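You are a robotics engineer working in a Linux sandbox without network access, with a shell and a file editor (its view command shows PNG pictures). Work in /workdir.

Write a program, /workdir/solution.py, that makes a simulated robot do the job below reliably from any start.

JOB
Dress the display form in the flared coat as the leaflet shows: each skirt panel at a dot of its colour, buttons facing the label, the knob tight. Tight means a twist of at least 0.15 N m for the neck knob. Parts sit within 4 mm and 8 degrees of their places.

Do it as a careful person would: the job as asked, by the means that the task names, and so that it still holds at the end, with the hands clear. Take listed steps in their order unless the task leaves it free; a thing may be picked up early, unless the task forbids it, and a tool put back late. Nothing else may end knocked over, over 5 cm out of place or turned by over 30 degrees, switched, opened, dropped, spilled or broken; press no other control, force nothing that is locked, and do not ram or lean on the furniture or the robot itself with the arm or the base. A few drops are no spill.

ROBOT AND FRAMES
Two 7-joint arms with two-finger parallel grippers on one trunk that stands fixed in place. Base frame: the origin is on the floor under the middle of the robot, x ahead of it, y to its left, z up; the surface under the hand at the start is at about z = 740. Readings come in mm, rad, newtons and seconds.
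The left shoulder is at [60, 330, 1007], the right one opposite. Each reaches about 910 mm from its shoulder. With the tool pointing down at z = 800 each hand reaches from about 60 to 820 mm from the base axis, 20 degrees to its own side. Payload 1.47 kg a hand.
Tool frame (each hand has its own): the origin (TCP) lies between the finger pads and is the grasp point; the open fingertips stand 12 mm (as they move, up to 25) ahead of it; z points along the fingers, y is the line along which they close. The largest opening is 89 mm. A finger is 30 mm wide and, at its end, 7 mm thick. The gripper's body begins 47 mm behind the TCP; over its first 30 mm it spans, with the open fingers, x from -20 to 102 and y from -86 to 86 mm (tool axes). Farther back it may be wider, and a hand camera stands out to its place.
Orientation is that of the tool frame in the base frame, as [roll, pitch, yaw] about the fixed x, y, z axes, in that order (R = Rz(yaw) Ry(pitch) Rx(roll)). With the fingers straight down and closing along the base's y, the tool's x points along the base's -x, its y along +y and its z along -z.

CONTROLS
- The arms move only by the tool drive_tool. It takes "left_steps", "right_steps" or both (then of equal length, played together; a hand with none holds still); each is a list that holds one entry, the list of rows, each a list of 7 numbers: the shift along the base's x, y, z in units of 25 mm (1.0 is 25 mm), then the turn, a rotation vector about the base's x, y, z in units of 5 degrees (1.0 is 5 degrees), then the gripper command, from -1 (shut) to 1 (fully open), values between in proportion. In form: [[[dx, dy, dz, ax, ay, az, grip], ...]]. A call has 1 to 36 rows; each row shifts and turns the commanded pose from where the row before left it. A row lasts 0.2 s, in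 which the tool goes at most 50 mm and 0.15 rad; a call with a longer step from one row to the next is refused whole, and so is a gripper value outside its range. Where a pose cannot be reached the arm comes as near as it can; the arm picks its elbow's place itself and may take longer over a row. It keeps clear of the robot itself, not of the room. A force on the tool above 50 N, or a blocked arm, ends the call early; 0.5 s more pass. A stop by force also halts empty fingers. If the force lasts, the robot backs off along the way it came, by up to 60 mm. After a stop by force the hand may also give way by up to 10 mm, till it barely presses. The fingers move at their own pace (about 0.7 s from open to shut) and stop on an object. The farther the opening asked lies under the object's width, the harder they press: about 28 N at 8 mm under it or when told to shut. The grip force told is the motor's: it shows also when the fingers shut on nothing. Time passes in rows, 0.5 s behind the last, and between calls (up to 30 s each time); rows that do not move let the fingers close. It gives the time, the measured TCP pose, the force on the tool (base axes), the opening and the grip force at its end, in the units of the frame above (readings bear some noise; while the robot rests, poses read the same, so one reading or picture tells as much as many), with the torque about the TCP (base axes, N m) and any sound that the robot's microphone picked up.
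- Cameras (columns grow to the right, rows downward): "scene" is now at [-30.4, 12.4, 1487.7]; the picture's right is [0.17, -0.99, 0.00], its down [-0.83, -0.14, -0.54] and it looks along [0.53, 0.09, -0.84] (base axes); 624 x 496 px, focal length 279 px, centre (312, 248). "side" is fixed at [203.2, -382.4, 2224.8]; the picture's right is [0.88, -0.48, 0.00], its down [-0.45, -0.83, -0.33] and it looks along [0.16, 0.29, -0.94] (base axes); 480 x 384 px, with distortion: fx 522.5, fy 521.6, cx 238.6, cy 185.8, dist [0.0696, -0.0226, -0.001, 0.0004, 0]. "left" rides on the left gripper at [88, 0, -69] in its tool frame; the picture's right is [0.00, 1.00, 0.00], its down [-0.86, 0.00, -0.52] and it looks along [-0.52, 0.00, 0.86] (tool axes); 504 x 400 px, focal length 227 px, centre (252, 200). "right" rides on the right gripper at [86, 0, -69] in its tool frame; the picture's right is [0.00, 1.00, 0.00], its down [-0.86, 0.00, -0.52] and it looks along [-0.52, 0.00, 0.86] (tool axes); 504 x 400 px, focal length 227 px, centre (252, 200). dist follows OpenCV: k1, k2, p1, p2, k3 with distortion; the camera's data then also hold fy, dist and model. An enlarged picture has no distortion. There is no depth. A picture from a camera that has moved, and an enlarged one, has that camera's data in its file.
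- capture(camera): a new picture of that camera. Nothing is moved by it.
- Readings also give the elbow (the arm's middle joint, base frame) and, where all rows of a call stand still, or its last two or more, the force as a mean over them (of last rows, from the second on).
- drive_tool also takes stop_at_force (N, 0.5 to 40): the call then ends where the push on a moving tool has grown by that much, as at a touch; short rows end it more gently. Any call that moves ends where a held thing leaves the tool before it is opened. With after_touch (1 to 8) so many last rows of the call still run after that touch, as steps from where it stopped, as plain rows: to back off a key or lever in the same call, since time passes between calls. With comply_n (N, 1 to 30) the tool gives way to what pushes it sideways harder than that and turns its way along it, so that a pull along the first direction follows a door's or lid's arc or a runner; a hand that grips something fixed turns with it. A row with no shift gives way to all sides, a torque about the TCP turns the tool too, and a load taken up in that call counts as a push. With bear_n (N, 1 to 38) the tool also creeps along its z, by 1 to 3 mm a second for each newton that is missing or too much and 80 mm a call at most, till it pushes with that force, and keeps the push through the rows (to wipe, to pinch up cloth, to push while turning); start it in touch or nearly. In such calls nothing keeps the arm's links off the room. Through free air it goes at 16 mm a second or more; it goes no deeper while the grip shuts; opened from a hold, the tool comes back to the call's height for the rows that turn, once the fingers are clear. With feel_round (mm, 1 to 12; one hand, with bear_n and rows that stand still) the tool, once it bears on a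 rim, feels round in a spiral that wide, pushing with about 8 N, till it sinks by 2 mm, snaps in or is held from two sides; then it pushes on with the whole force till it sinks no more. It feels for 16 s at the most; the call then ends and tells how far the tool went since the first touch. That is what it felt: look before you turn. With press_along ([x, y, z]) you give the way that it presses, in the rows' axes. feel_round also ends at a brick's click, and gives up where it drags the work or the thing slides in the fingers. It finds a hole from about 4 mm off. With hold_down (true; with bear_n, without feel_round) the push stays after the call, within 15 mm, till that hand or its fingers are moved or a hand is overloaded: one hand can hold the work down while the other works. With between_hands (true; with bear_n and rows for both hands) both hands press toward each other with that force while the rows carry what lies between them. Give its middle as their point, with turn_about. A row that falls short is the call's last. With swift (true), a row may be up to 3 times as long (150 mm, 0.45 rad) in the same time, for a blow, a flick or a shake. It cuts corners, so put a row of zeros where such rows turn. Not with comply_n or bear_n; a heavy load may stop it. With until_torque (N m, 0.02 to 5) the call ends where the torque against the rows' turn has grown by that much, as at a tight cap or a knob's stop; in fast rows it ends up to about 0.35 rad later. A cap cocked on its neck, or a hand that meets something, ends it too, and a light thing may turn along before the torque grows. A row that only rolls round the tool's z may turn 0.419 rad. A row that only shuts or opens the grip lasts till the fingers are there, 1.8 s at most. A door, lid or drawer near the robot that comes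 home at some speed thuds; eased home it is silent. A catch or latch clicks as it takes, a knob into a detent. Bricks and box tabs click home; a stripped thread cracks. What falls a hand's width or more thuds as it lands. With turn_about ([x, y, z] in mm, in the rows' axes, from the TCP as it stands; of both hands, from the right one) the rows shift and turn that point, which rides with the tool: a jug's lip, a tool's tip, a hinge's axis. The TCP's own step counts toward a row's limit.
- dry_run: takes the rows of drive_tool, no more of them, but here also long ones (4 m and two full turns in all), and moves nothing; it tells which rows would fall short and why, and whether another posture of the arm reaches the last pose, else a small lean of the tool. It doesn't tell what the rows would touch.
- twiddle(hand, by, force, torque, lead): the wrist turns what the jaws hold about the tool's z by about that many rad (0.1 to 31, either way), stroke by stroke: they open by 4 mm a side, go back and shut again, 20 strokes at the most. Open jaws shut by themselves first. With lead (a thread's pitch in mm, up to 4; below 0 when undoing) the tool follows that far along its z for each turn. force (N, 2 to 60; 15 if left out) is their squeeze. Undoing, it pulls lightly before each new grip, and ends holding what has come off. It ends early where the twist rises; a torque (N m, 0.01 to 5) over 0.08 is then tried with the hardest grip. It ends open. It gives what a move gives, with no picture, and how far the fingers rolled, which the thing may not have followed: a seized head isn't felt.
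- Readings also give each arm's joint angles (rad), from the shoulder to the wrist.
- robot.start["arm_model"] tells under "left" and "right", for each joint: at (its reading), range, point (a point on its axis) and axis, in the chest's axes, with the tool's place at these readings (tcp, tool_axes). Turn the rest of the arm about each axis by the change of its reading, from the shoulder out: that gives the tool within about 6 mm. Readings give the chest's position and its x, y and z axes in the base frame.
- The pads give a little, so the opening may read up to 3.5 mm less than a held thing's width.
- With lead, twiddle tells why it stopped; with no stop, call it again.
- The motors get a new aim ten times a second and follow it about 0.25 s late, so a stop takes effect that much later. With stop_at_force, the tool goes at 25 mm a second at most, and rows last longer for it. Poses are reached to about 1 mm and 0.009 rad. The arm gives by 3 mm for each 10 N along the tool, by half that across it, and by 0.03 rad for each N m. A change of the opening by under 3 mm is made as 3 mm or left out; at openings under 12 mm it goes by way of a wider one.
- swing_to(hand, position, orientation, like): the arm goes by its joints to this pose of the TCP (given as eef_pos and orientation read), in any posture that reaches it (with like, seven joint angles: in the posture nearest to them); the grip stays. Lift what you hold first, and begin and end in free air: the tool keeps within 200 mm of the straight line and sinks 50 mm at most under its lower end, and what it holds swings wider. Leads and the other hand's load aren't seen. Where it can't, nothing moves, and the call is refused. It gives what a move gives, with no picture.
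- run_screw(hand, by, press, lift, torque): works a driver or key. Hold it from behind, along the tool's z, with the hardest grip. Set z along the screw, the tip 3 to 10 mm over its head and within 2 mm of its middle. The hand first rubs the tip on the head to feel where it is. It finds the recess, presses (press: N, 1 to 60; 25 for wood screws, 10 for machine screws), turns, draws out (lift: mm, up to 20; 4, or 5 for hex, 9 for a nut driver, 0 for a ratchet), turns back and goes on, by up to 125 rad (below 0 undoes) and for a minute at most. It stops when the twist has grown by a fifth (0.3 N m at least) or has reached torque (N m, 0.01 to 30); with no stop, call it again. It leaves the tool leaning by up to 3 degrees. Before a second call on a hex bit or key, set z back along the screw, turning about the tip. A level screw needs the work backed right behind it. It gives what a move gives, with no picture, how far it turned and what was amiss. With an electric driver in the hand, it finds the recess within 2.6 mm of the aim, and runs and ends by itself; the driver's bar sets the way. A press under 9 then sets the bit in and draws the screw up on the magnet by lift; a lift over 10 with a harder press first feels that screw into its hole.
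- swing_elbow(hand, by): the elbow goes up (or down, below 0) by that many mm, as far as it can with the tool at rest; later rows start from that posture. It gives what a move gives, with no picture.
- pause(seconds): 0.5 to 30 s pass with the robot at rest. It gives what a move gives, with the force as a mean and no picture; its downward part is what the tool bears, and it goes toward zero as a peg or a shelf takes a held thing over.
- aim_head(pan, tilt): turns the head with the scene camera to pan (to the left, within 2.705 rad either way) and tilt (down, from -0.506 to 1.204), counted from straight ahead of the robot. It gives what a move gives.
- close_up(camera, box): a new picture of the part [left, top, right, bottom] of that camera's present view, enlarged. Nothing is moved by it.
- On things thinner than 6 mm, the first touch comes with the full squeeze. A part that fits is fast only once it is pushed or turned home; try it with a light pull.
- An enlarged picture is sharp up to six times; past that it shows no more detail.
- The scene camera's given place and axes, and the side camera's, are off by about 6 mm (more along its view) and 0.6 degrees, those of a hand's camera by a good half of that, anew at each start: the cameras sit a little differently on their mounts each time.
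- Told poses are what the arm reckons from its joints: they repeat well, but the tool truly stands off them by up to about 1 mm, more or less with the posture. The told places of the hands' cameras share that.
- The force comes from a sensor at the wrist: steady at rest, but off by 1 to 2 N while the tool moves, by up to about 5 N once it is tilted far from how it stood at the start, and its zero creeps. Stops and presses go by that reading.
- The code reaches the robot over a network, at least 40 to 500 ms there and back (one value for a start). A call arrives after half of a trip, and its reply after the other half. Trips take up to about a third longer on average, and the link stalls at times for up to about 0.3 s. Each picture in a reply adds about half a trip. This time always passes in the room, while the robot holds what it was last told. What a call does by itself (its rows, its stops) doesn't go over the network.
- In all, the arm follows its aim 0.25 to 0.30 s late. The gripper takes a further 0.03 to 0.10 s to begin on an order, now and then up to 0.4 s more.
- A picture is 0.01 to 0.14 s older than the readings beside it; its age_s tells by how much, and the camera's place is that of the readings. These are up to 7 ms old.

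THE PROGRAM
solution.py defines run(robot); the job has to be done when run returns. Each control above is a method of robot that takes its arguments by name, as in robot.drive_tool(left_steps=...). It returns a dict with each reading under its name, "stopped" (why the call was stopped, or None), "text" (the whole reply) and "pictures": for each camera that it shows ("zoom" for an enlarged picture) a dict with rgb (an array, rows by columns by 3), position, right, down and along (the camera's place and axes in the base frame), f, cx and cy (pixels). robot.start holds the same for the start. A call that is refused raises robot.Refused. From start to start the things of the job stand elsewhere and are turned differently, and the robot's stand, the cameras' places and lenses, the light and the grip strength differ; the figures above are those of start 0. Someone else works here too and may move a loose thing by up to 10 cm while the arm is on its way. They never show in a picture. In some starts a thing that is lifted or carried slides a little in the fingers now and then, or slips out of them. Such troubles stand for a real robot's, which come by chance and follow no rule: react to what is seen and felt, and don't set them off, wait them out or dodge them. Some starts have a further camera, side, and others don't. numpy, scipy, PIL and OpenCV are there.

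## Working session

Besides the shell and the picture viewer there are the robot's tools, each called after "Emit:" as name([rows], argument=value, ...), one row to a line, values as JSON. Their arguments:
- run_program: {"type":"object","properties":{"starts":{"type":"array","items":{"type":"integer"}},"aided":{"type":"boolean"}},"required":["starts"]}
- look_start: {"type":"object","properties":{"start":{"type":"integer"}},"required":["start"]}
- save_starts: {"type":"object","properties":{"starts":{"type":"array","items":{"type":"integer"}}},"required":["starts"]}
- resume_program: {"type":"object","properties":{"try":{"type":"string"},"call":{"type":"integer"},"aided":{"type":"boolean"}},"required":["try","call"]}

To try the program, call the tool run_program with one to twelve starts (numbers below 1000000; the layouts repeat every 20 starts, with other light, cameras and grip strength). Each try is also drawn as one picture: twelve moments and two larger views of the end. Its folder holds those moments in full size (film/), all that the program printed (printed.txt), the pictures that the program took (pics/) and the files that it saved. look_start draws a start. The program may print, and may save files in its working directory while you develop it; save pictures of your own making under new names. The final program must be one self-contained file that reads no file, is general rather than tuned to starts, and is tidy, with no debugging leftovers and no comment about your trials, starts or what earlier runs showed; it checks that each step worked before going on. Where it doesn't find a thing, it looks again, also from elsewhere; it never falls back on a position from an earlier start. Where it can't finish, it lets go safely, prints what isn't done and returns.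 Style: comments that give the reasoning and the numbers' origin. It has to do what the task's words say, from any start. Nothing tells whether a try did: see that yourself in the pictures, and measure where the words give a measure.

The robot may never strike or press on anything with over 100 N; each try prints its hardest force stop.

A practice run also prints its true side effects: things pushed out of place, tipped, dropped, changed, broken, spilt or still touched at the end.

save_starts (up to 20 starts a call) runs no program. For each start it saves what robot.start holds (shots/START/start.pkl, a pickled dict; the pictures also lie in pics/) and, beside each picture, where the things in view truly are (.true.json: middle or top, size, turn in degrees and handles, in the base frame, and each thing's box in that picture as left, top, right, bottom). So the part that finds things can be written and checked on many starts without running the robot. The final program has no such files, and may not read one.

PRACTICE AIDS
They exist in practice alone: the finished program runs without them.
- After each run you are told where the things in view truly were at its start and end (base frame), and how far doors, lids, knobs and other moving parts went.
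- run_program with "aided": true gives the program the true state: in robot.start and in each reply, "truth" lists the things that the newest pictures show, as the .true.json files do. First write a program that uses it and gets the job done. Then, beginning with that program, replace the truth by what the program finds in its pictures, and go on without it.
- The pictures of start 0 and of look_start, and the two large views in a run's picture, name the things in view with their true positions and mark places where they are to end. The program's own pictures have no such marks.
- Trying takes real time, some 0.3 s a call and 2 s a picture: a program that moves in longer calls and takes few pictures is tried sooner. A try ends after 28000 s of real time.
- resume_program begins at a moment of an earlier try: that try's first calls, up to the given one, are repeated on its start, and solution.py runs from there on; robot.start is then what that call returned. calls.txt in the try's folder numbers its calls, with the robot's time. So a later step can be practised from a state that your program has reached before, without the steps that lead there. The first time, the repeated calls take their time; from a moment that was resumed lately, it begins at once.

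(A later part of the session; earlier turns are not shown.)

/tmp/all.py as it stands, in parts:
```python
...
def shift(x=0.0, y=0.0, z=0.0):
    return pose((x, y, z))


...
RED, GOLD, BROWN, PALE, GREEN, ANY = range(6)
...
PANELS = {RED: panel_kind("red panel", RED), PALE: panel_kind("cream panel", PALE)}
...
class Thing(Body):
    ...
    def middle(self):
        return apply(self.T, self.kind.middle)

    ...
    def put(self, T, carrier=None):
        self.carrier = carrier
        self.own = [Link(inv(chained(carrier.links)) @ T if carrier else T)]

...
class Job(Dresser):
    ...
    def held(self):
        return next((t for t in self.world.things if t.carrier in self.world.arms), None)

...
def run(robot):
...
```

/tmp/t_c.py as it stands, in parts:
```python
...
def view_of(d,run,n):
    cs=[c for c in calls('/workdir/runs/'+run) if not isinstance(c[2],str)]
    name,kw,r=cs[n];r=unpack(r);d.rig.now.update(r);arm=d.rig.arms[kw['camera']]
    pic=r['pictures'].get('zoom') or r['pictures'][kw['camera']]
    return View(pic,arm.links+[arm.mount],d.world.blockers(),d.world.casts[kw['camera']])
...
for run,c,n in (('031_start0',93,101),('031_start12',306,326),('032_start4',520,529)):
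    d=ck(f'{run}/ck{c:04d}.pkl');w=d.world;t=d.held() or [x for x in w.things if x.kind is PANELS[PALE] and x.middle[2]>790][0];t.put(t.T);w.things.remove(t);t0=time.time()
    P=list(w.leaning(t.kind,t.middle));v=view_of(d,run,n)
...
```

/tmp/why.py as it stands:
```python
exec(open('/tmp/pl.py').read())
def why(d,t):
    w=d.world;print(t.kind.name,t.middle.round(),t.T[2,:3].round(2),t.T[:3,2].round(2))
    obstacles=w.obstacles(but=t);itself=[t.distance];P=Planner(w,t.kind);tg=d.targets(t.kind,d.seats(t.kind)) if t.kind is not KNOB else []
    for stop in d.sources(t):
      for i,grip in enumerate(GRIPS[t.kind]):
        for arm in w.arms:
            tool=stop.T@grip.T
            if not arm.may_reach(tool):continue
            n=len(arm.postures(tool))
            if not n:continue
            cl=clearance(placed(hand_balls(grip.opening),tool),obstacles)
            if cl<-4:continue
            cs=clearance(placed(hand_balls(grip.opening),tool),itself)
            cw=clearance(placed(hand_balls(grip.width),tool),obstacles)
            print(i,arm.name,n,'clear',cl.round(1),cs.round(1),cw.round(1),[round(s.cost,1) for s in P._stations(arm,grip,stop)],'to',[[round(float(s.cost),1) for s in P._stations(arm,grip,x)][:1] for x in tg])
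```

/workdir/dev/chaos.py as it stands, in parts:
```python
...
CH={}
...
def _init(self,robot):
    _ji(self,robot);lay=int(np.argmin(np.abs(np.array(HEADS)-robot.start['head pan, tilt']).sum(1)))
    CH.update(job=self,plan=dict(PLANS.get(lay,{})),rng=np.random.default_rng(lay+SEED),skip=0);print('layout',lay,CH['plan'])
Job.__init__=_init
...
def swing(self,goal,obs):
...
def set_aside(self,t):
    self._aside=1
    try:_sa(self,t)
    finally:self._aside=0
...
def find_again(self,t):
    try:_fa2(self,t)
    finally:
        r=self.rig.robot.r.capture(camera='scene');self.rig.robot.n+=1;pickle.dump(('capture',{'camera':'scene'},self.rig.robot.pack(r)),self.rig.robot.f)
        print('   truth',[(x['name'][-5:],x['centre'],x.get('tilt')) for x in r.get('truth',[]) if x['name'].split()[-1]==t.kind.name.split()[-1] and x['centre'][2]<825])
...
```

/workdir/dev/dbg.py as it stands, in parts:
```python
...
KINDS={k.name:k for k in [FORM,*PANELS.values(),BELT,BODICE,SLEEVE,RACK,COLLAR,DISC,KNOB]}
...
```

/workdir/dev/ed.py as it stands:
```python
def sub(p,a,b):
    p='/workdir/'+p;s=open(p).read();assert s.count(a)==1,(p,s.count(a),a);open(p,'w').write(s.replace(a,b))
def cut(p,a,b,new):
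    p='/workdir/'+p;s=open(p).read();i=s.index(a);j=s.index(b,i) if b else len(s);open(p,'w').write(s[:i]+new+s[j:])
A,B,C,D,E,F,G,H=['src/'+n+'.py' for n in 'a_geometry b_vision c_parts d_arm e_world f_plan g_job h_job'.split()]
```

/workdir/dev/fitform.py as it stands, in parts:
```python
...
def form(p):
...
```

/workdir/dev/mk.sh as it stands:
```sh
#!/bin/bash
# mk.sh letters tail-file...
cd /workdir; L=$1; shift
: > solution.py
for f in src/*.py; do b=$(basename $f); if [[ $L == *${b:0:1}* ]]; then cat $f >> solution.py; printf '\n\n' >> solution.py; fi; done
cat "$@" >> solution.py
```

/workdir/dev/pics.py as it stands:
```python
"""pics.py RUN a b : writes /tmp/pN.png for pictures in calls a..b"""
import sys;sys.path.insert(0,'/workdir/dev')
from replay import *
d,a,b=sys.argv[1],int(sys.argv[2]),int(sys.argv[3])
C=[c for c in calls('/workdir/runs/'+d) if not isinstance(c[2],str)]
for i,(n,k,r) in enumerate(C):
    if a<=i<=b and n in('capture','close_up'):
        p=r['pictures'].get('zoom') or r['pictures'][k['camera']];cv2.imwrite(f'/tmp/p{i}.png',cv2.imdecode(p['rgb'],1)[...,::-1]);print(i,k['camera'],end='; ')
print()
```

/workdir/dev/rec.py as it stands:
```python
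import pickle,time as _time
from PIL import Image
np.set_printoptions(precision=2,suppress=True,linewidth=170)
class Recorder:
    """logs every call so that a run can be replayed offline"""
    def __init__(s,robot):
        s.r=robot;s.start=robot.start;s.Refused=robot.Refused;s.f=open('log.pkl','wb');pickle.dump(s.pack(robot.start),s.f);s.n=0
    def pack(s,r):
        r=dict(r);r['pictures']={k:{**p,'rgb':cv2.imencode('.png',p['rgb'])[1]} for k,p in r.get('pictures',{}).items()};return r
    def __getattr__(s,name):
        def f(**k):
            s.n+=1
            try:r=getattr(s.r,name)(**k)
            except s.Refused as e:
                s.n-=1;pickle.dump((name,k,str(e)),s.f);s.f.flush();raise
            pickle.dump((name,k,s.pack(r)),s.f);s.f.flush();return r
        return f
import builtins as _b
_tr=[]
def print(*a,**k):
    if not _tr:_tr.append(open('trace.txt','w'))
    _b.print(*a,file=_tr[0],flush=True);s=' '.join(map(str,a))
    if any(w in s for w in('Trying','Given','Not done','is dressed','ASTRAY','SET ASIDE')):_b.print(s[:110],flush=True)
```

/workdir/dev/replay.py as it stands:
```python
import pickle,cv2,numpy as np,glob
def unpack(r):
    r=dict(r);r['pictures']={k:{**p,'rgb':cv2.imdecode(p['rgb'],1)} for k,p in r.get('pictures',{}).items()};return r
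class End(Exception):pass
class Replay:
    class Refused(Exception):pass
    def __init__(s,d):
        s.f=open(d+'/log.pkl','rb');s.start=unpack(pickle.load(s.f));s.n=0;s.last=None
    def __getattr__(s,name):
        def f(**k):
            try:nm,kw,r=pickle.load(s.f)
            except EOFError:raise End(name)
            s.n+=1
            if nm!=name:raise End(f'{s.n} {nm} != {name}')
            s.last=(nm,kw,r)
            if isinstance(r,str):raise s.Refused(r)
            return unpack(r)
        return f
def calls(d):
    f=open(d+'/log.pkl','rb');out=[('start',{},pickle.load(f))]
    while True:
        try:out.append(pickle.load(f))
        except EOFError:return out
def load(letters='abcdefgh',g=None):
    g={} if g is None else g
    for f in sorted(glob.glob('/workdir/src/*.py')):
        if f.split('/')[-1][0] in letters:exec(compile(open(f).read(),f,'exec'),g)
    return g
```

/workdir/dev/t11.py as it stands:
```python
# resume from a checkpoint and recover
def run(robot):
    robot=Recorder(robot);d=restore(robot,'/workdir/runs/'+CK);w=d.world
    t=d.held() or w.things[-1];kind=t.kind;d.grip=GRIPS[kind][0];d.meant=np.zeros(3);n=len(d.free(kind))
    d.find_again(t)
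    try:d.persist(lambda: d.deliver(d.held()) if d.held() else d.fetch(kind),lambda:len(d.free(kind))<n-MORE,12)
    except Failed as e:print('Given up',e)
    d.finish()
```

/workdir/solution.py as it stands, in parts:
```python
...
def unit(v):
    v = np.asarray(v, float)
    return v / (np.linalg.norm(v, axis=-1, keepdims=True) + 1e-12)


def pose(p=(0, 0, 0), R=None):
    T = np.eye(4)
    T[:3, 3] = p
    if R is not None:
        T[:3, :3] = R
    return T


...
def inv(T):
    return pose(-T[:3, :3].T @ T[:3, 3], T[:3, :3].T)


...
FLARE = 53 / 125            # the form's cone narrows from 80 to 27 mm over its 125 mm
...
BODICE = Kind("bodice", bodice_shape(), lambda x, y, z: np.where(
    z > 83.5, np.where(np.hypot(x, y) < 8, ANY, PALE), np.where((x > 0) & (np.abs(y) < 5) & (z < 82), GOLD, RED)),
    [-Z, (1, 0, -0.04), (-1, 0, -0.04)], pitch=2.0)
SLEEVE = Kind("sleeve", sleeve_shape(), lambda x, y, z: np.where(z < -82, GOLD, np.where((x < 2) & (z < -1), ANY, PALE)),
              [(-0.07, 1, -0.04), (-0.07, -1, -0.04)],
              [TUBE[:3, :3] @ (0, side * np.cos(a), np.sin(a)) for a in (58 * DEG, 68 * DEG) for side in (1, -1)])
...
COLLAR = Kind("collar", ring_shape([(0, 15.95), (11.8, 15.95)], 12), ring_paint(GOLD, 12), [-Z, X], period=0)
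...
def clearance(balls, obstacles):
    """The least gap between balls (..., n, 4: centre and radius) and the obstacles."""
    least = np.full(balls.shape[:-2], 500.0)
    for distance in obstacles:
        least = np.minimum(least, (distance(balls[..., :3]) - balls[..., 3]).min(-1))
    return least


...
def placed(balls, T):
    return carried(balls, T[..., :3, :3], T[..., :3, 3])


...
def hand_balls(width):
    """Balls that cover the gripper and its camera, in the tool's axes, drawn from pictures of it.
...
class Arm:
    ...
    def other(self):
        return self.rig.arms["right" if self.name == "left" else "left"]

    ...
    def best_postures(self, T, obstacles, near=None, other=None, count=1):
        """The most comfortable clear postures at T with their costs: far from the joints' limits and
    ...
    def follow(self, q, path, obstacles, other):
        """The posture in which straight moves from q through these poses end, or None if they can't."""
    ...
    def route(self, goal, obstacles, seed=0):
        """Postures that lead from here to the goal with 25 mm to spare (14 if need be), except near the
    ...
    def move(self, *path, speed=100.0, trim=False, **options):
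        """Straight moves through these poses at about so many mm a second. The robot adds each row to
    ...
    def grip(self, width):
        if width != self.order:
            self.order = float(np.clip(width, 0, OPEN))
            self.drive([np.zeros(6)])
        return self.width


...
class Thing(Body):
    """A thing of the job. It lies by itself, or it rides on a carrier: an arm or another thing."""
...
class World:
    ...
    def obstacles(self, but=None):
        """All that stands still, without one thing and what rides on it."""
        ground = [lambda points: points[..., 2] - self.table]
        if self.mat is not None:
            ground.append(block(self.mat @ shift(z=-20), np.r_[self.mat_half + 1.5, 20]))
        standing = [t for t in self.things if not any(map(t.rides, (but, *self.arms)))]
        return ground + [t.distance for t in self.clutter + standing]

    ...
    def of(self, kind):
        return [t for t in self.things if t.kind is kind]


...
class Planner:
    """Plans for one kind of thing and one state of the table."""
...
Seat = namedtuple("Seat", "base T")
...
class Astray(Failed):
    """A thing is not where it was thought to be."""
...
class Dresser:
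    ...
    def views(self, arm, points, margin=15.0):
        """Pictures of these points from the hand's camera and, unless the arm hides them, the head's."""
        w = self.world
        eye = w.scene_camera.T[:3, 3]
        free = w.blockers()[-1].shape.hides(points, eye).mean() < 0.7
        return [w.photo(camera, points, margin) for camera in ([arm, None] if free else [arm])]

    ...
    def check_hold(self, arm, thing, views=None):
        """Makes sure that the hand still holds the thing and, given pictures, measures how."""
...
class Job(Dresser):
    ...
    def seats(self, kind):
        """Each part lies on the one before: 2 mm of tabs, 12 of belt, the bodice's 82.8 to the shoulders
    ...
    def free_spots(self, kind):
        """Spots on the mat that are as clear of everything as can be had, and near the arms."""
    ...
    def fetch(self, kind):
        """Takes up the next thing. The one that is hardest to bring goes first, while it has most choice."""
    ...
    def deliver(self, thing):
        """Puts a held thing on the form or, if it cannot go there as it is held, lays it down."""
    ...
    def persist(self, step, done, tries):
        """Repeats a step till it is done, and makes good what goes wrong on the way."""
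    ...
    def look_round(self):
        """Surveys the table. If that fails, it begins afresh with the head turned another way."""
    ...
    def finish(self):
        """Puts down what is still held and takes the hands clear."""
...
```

View /tmp/m.png

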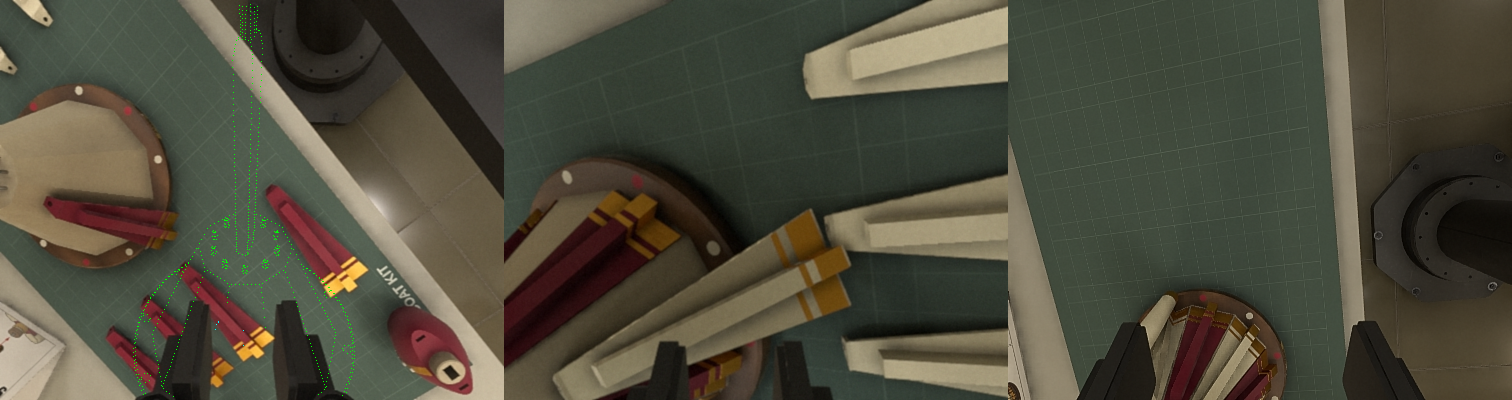

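```bash
cd /workdir; python3 - <<'E'
s=open('/tmp/t_c.py').read()
s=s.replace("    name,kw,r=cs[n];","    for c in cs[1:n]:d.rig.now.update({k:v for k,v in c[2].items() if k!='pictures'})\n    name,kw,r=cs[n];")
s=s.replace("""t=d.held() or [x for x in w.things if x.kind is PANELS[PALE] and x.middle[2]>790][0];""","""t=d.held() or [x for x in w.things if x.kind is PANELS[PALE] and x.middle[2]<750][0];
    if run[-2:]=='12':t.put(shift(530-t.middle[0],-125-t.middle[1],100)@t.T)
    """)
open('/tmp/t_c.py','w').write(s)
E
python3 /tmp/t_c.py
```

```text
031_start0 [488. 182. 913.] 150 0.7424259185791016
0.79 [490. 177. 806.] 0.83 [491. 179. 806.] [0.14 0.05 0.99] False
0.75 [495. 178. 806.] 0.83 [491. 178. 805.] [0.14 0.05 0.99] False
0.66 [485. 176. 806.] 0.83 [491. 179. 806.] [0.14 0.05 0.99] False
0.66 [488. 182. 803.] 0.83 [491. 178. 805.] [0.14 0.05 0.99] False
0.63 [493. 183. 803.] 0.69 [491. 178. 805.] [0.15 0.04 0.99] False
0.61 [499. 179. 806.] 0.55 [500. 172. 811.] [0.2  0.07 0.98] False
031_start12 [ 530. -125.  844.] 150 1.0665955543518066
0.76 [ 525. -132.  795.] 0.97 [ 533. -138.  810.] [ 0.37 -0.03  0.93] False
0.72 [ 524. -123.  800.] 0.59 [ 522. -117.  807.] [ 0.34 -0.05  0.94] False
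0.67 [ 531. -130.  794.] 0.96 [ 533. -138.  810.] [ 0.37 -0.03  0.93] False
0.63 [ 512. -125.  800.] 0.44 [ 513. -129.  791.] [ 0.34 -0.07  0.94] False
0.62 [ 512. -133.  795.] 0.39 [ 517. -137.  790.] [ 0.27 -0.06  0.96] False
0.61 [ 519. -133.  795.] 0.42 [ 517. -138.  792.] [ 0.4  -0.08  0.91] False
032_start4 [ 604.  -57. 1005.] 1200 14.440722703933716
0.8 [596. -51. 816.] 0.97 [602. -54. 815.] [-0.02  0.03  1.  ] False
0.75 [660. -13. 819.] 0.04 [660. -13. 819.] [-0.27  0.1   0.96] False
0.74 [605. -51. 816.] 0.88 [609. -54. 816.] [-0.1   0.28  0.95] False
0.72 [588. -55. 816.] 0.69 [592. -58. 816.] [-0.15 -0.3   0.94] False
0.72 [617. -41. 818.] 1.0 [606. -53. 812.] [-0.03  0.08  1.  ] False
0.71 [592. -60. 818.] 0.48 [599. -60. 821.] [-0.4  -0.22  0.89] False
```

View /tmp/m.png

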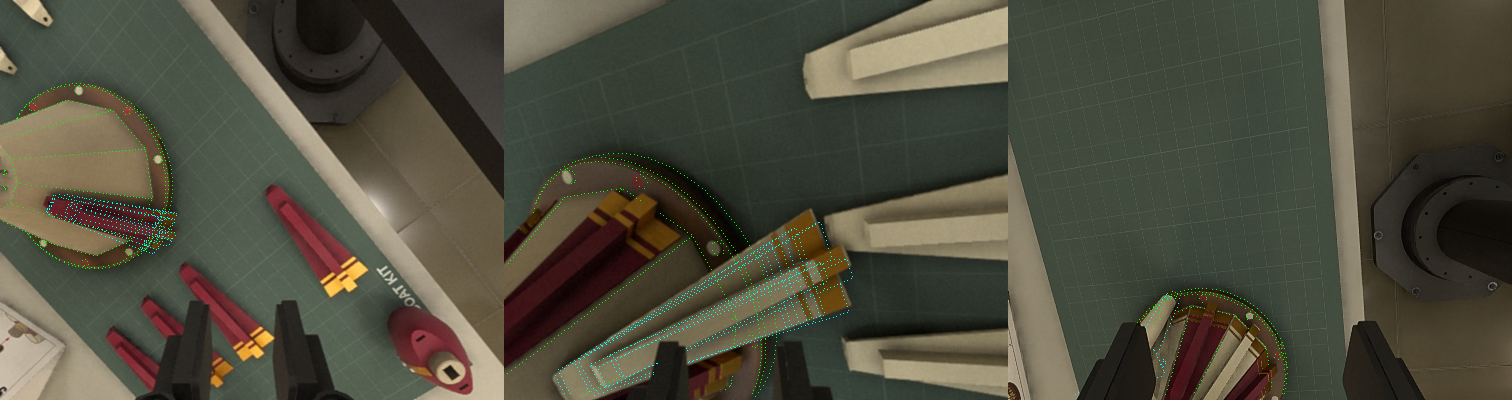

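```bash
cd /workdir; cat > dev/rs.sh <<'E'
#!/bin/bash
# rs.sh RUN/ckNNNN.pkl MORE
cd /workdir; echo "CK='$1';MORE=${2:-0}" > /tmp/ckline.py; dev/mk.sh abcdefgh dev/rec.py dev/dbg.py /tmp/ckline.py dev/t11.py; python3 -m py_compile solution.py
E
chmod +x dev/rs.sh; dev/rs.sh 031_start0/ck0093.pkl; sed -n 88,96p runs/031_start0/calls.txt | cut -c1-150
```

```text
88 194.9 s close_up
89 195.1 s close_up
90 198.5 s swing_to
91 199.3 s swing_to
92 200.6 s drive_tool
93 201.8 s drive_tool
94 202.8 s drive_tool
95 205.1 s swing_to
96 207.6 s swing_to
```

Emit:
resume_program(try="031_start0", call=93)

```text
start 0: the program ran to its end; ended at 260 s after 32 calls; force stops 0; side effects: none; picture: runs/033_start0/film.png
truly, at the start (base frame, mm): skirt panel middle [358.0, 323.0, 755.0], turned 180.0 degrees; skirt panel middle [424.0, 323.0, 755.0], turned 180.0 degrees; skirt panel middle [490.0, 323.0, 755.0], turned 180.0 degrees; skirt panel middle [556.0, 323.0, 755.0], turned 180.0 degrees; skirt panel middle [622.0, 323.0, 755.0], turned 180.0 degrees; skirt panel middle [358.0, -103.0, 755.0], turned 0.0 degrees; skirt panel middle [424.0, -103.0, 755.0], turned 0.0 degrees; skirt panel middle [490.0, -103.0, 755.0], turned 0.0 degrees; skirt panel middle [556.0, -103.0, 755.0], turned 0.0 degrees; skirt panel middle [622.0, -103.0, 755.0], turned 0.0 degrees; coat sleeve middle [570.0, 507.0, 816.0], turned 90.0 degrees; coat sleeve middle [570.0, 443.0, 816.0], turned -90.0 degrees; waist belt middle [320.0, -313.0, 754.0], turned -35.0 degrees; coat bodice middle [337.0, 472.0, 799.0], turned 92.0 degrees; stand collar middle [644.0, -308.0, 755.0], turned -28.0 degrees; neck disc middle [530.0, -305.0, 753.0], turned -5.0 degrees
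truly, at the end (base frame, mm): skirt panel middle [358.0, 323.0, 755.0], turned 180.0 degrees; skirt panel middle [458.0, 110.0, 830.0], turned -90.0 degrees; skirt panel middle [490.0, 323.0, 755.0], turned 180.0 degrees; skirt panel middle [556.0, 323.0, 755.0], turned 180.0 degrees; skirt panel middle [622.0, 323.0, 755.0], turned 180.0 degrees; skirt panel middle [358.0, -103.0, 755.0], turned 0.0 degrees; skirt panel middle [424.0, -103.0, 755.0], turned 0.0 degrees; skirt panel middle [490.0, -103.0, 755.0], turned 0.0 degrees; skirt panel middle [556.0, -103.0, 755.0], turned 0.0 degrees; skirt panel middle [622.0, -103.0, 755.0], turned 0.0 degrees; coat sleeve middle [570.0, 507.0, 816.0], turned 90.0 degrees; coat sleeve middle [570.0, 443.0, 816.0], turned -90.0 degrees; waist belt middle [320.0, -313.0, 754.0], turned -35.0 degrees; coat bodice middle [337.0, 472.0, 799.0], turned 92.0 degrees; stand collar middle [644.0, -308.0, 755.0], turned -28.0 degrees; neck disc middle [530.0, -305.0, 753.0], turned -5.0 degrees
[93 202s] ASTRAY red panel [488. 182. 913.] left
```

```bash
cd /workdir; cut -c1-170 runs/033*/trace.txt | grep -v "sight\|carried"; dev/rs.sh 032_start2/ck0301.pkl
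```

```text
[93 202s] ASTRAY red panel [488. 182. 913.] left
[93 202s] checkpoint  107
[100] second look red panel 0.8 [488. 183. 808.] [0.05 0.   1.  ] -> (array([488., 184., 809.]), array([ 0.04, -0.  ,  1.  ])) [np.float64(0.76)] 60
[100 213s] FOUND red panel [488. 184. 809.] up [ 0.04 -0.    1.  ]
[100 213s] checkpoint  122
[105 225s] refit red panel 0.94 2 moved [-0.8  0.3 -0.6  0.2 -0.2 -0.2]
[108 231s] take red panel left True cost 0.0 grip [1] w 10.1 F [ 0.3 -0.2  0.3]
[111 234s] refit red panel 0.88 2 moved [ 0.2 -0.1  0.1 -0.2  0.   0.4]
[114 240s] refit red panel 0.81 1 moved [-0.3  0.1 -0.5  0.  -0.1 -0.1]
[116 242s] refit red panel 0.8 1 moved [ 0.  -0.   0.  -0.1 -0.5  0.1]
[118 246s] refit red panel 0.78 1 moved [ 0.1 -0.   0.1 -0.   0.1  0.2]
[121 250s] refit red panel 0.98 1 moved [ 0.3  0.1 -1.2  0.   2.6 -0.4]
[121 250s] INSPECT red panel True [-0.2  0.1 -0.7 -0.1  0.1  0. ] form [510.5 110.  764.5] 180.0
[121 250s] checkpoint  155
```

Emit:
resume_program(try="032_start2", call=301)

```text
start 2: the program ran to its end; ended at 769 s after 83 calls; force stops 0; side effects: none; picture: runs/034_start2/film.png
truly, at the start (base frame, mm): skirt panel middle [408.0, 323.0, 755.0], turned 180.0 degrees; skirt panel middle [474.0, 323.0, 755.0], turned 180.0 degrees; skirt panel middle [540.0, 323.0, 755.0], turned 180.0 degrees; skirt panel middle [606.0, 323.0, 755.0], turned 180.0 degrees; skirt panel middle [672.0, 323.0, 755.0], turned 180.0 degrees; skirt panel middle [408.0, -103.0, 755.0], turned 0.0 degrees; skirt panel middle [474.0, -103.0, 755.0], turned 0.0 degrees; skirt panel middle [540.0, -103.0, 755.0], turned 0.0 degrees; skirt panel middle [606.0, -103.0, 755.0], turned 0.0 degrees; skirt panel middle [672.0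, -103.0, 755.0], turned 0.0 degrees; coat sleeve middle [620.0, 507.0, 816.0], turned 90.0 degrees; coat sleeve middle [620.0, 443.0, 816.0], turned -90.0 degrees; waist belt middle [582.0, -321.0, 755.0], turned 51.0 degrees; coat bodice middle [500.0, 464.0, 799.0], turned -34.0 degrees; stand collar middle [352.0, -191.0, 752.0], turned 8.0 degrees; neck disc middle [366.0, -259.0, 753.0], turned -15.0 degrees
truly, at the end (base frame, mm): skirt panel middle [489.0, 163.0, 755.0], turned -72.0 degrees; skirt panel middle [511.0, 149.0, 774.0], turned 114.0 degrees; skirt panel middle [540.0, 303.0, 755.0], turned 0.0 degrees; skirt panel middle [525.0, 91.0, 827.0], turned -101.0 degrees; skirt panel middle [542.0, 158.0, 803.0], turned -164.0 degrees; skirt panel middle [408.0, -103.0, 755.0], turned 0.0 degrees; skirt panel middle [474.0, -103.0, 755.0], turned 0.0 degrees; skirt panel middle [540.0, -103.0, 755.0], turned 0.0 degrees; skirt panel middle [606.0, -103.0, 755.0], turned 0.0 degrees; skirt panel middle [672.0, -103.0, 755.0], turned 0.0 degrees; coat sleeve middle [620.0, 506.0, 815.0], turned 90.0 degrees; coat sleeve middle [620.0, 443.0, 815.0], turned -90.0 degrees; waist belt middle [582.0, -321.0, 755.0], turned 51.0 degrees; coat bodice middle [500.0, 464.0, 799.0], turned -34.0 degrees; stand collar middle [352.0, -191.0, 752.0], turned 8.0 degrees; neck disc middle [366.0, -259.0, 753.0], turned -15.0 degrees
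[301 567s] ASTRAY red panel [572. 264. 760.] None
[307 575s] ASTRAY red panel [502. 171. 777.] None
[332 626s] ASTRAY form [560. 110. 884.] None
[339 653s] ASTRAY form [590.  80. 884.] None
[364 711s] ASTRAY form [591.  80. 884.] None
[368 724s] ASTRAY form [591.  79. 884.] None
Given up the form is not to be found again
[375 760s] SET ASIDE red panel
```

```bash
cd /workdir; cut -c1-170 runs/034*/trace.txt | grep -v "sight\|carried"
```

```text
[301 567s] ASTRAY red panel [572. 264. 760.] None
[301 567s] checkpoint  359
[307] second look red panel 0.37 [537. 168. 828.] [0.12 0.02 0.99] -> (array([502., 171., 777.]), array([-0.95, -0.03, -0.32])) [np.float64(0.73)] 56
[307 575s] FOUND red panel [502. 171. 777.] up [-0.95 -0.03 -0.32]
[307 575s] checkpoint  372
Looking again: the red panel has gone astray.
[307 575s] ASTRAY red panel [502. 171. 777.] None
[307 575s] checkpoint  375
[318] second look red panel 0.96 [533. 322. 754.] [ 0.88 -0.    0.47] -> (array([533., 321., 755.]), array([0.88, 0.  , 0.47])) [np.float64(0.94)] 10
[318 601s] FOUND red panel [533. 321. 755.] up [0.88 0.   0.47]
[318 601s] checkpoint  398
[322 609s] refit red panel 0.87 2 moved [-0.5  0.2 -0.6  0.1 -0.3  0.2]
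[325 614s] take red panel left True cost 0.0 grip [0] w 10.1 F [-0.3  0.   0.6]
[328 617s] refit red panel 0.87 2 moved [ 0.2 -0.1 -0.7  0.2  0.  -0. ]
[332 626s] refit red panel 0.87 1 moved [-0.   0.1 -0.  -0.3 -0.1  0.4]
Looking again: the form has gone astray.
[332 626s] ASTRAY form [560. 110. 884.] None
[332 626s] checkpoint  423
[333 626s] FOUND red panel [483. 112. 865.] up [ 0.06 -0.01  1.  ]
[333 626s] checkpoint  439
[334 626s] refit red panel 0.84 1 moved [-0.2 -0.  -0.4  0.1 -0.1 -0.2]
[339 653s] refit red panel 0.92 1 moved [-0.3  0.1 -0.4 -0.1 -0.2 -0.1]
Looking again: the form has gone astray.
[339 653s] ASTRAY form [590.  80. 884.] None
[339 653s] checkpoint  463
[340 653s] FOUND red panel [553.  12. 863.] up [ 0.06 -0.    1.  ]
[340 653s] checkpoint  475
[341 653s] refit red panel 0.87 1 moved [ 0.  -0.1 -0.1  0.1 -0.1 -0.1]
[347 681s] refit red panel 0.79 2 moved [ 0.2  0.1  0.3 -0.   0.3 -0. ]
[349]    stopped: row 5 (left hand): the force on the tool changed by as much as w [-0.1  0.4  1.8]
[351 689s] LAID red panel [444. 259. 756.] None
[351 689s] checkpoint  515
[354 691s] refit red panel 0.93 2 moved [-2.3  0.1 -0.5  0.2 -0.1 -0.2]
[357 696s] take red panel left True cost 0.0 grip [0] w 10.1 F [-0.1  0.1  1. ]
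[360 699s] refit red panel 0.82 2 moved [-0.6  0.1 -0.8  0.1 -0.2 -0.1]
[364 711s] refit red panel 0.92 1 moved [ 0.3  0.1  0.2 -0.3  0.   0.1]
Looking again: the form has gone astray.
[364 711s] ASTRAY form [591.  80. 884.] None
[364 711s] checkpoint  541
[365 711s] FOUND red panel [555.  13. 864.] up [ 0.05 -0.    1.  ]
[365 711s] checkpoint  553
[366 711s] refit red panel 0.91 1 moved [-0.1 -0.1 -0.1  0.1 -0.1  0.1]
[368 724s] refit red panel 0.94 1 moved [-0.   0.  -0.1  0.  -0.  -0.1]
Looking again: the form has gone astray.
[368 724s] ASTRAY form [591.  79. 884.] None
[368 724s] checkpoint  563
Given up the form is not to be found again
[373]    stopped: row 15 (left hand): the force on the tool changed by as much as  [-0.3  0.4  1.6]
[375 760s] SET ASIDE red panel
```

```bash
cd /workdir; ls runs/034_start2/film | head -20; python3 dev/pics.py 034_start2 1 8; ls runs/034_start2/*.jpg | head -5
```

```text
00_0s.png
01_25s.png
02_92s.png
03_120s.png
04_153s.png
05_192s.png
06_258s.png
07_330s.png
08_418s.png
09_525s.png
10_642s.png
11_769s.png
2 left; 4 left; 6 left; 
runs/034_start2/o0307_second.jpg
runs/034_start2/o0318_second.jpg
runs/034_start2/o0322_refit.jpg
runs/034_start2/o0354_refit.jpg
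```

View /workdir/runs/034_start2/o0307_second.jpg

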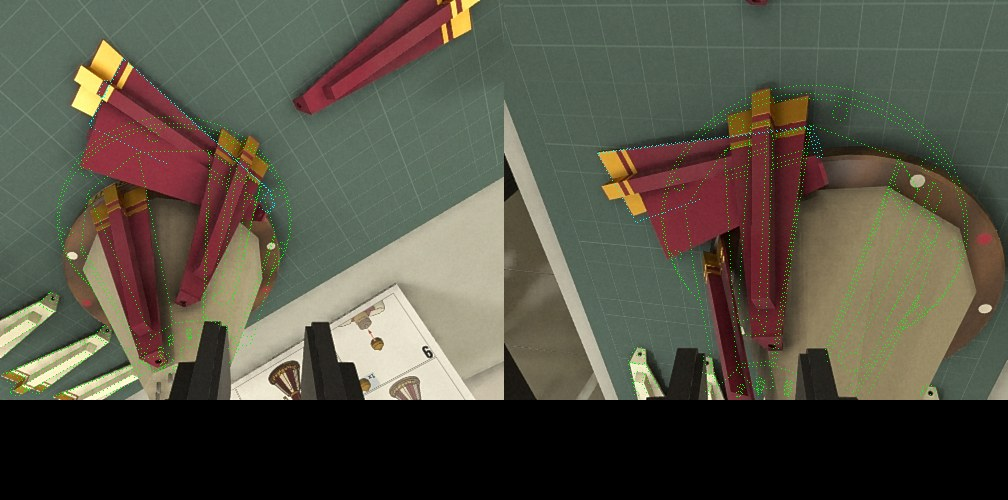

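```bash
cd /workdir; cat > dev/t12.py <<'E'
# dev only: toss things on the mat again and again
def run(robot):
    robot=Recorder(robot);d=Job(robot);d.look_round();w=d.world;d.home=w.form.T;rng=CH['rng']
    b=w.of(BODICE)[0];seats=d.seats
    def fake(kind):
        if kind in (SLEEVE,COLLAR):
            B=Thing(BODICE,w.form.T@shift(z=139));return [Seat(B,s.T) for s in seats(kind)][-1:] if kind is SLEEVE else [Seat(B,s.T) for s in seats(kind)]
        return seats(kind)
    d.seats=fake;d.better_turn=lambda *a:None
    class Done(Exception):pass
    for name,n in TOSS[CH['lay']]:
        kind=KINDS[name];left=[n];loose=Job.loose
        def step():
            t=d.held()
            if not t:return d.fetch(kind)
            arm=t.carrier;P=Planner(w,kind)
            if not d.offers:return d.deliver(t)
            d.check_hold(arm,t);d.check_hold(arm,t,d.views(arm,t.corners));print('READY',name)
            if not left[0]:
                d.set_aside(t);d.find_again(t);raise Done
            left[0]-=1;obs=w.obstacles();sp=d.free_spots(kind)
            for _ in range(600):
                p=sp[rng.integers(len(sp))]+[rng.uniform(0,50),rng.uniform(-30,30),rng.uniform(25,110)]
                T=pose(p,Rotation.random(random_state=rng).as_matrix())@pose(-kind.middle)
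                if kind in PANELS.values() and (T[2,:3]@unit([1,0,FLARE]))>0.1+_/900:continue
                tool=T@inv(t.T)@arm.tool
                if clearance(placed(np.vstack([hand_balls(arm.width+25),arm.load]),tool),obs)<8:continue
                qs=arm.best_postures(tool,obs,arm.q)
                if qs and arm.follow(qs[0][0],[tool@shift(z=-50)],obs,arm.other.q) is not None and arm.route(qs[0][0],obs):break
            arm.swing(qs[0][0],obs);print('CHAOS toss',name,t.middle.round(),t.T[2,:3].round(2))
            arm.grip(min(89,arm.width+30));arm.load=np.zeros((0,4));arm.move(arm.tool@shift(z=-50));d.missed=[];raise Astray(t)
        try:d.persist(step,lambda:False,8*n+6)
        except Done:print('Trying: all recovered',name)
        except Failed as e:
            print('Given up',name,left,e)
            with suppress(Failed):d.finish()
    d.finish()
E
python3 - <<'E'
exec(open('/workdir/dev/ed.py').read())
sub('dev/chaos.py',"CH.update(job=self,","CH.update(job=self,lay=lay,")
E
cat > dev/c1.py <<'E'
SEED=0
PLANS={}
TOSS={0:[('red panel',6)],2:[('cream panel',6)],5:[('sleeve',6)],10:[('collar',3),('neck disc',3)],11:[('bodice',4),('sleeve',3)],16:[('knob',3),('belt',3)]}
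E
dev/mk.sh abcdefgh dev/rec.py dev/dbg.py dev/c1.py dev/chaos.py dev/t12.py; python3 -m py_compile solution.py
```

```text
(no output)
```

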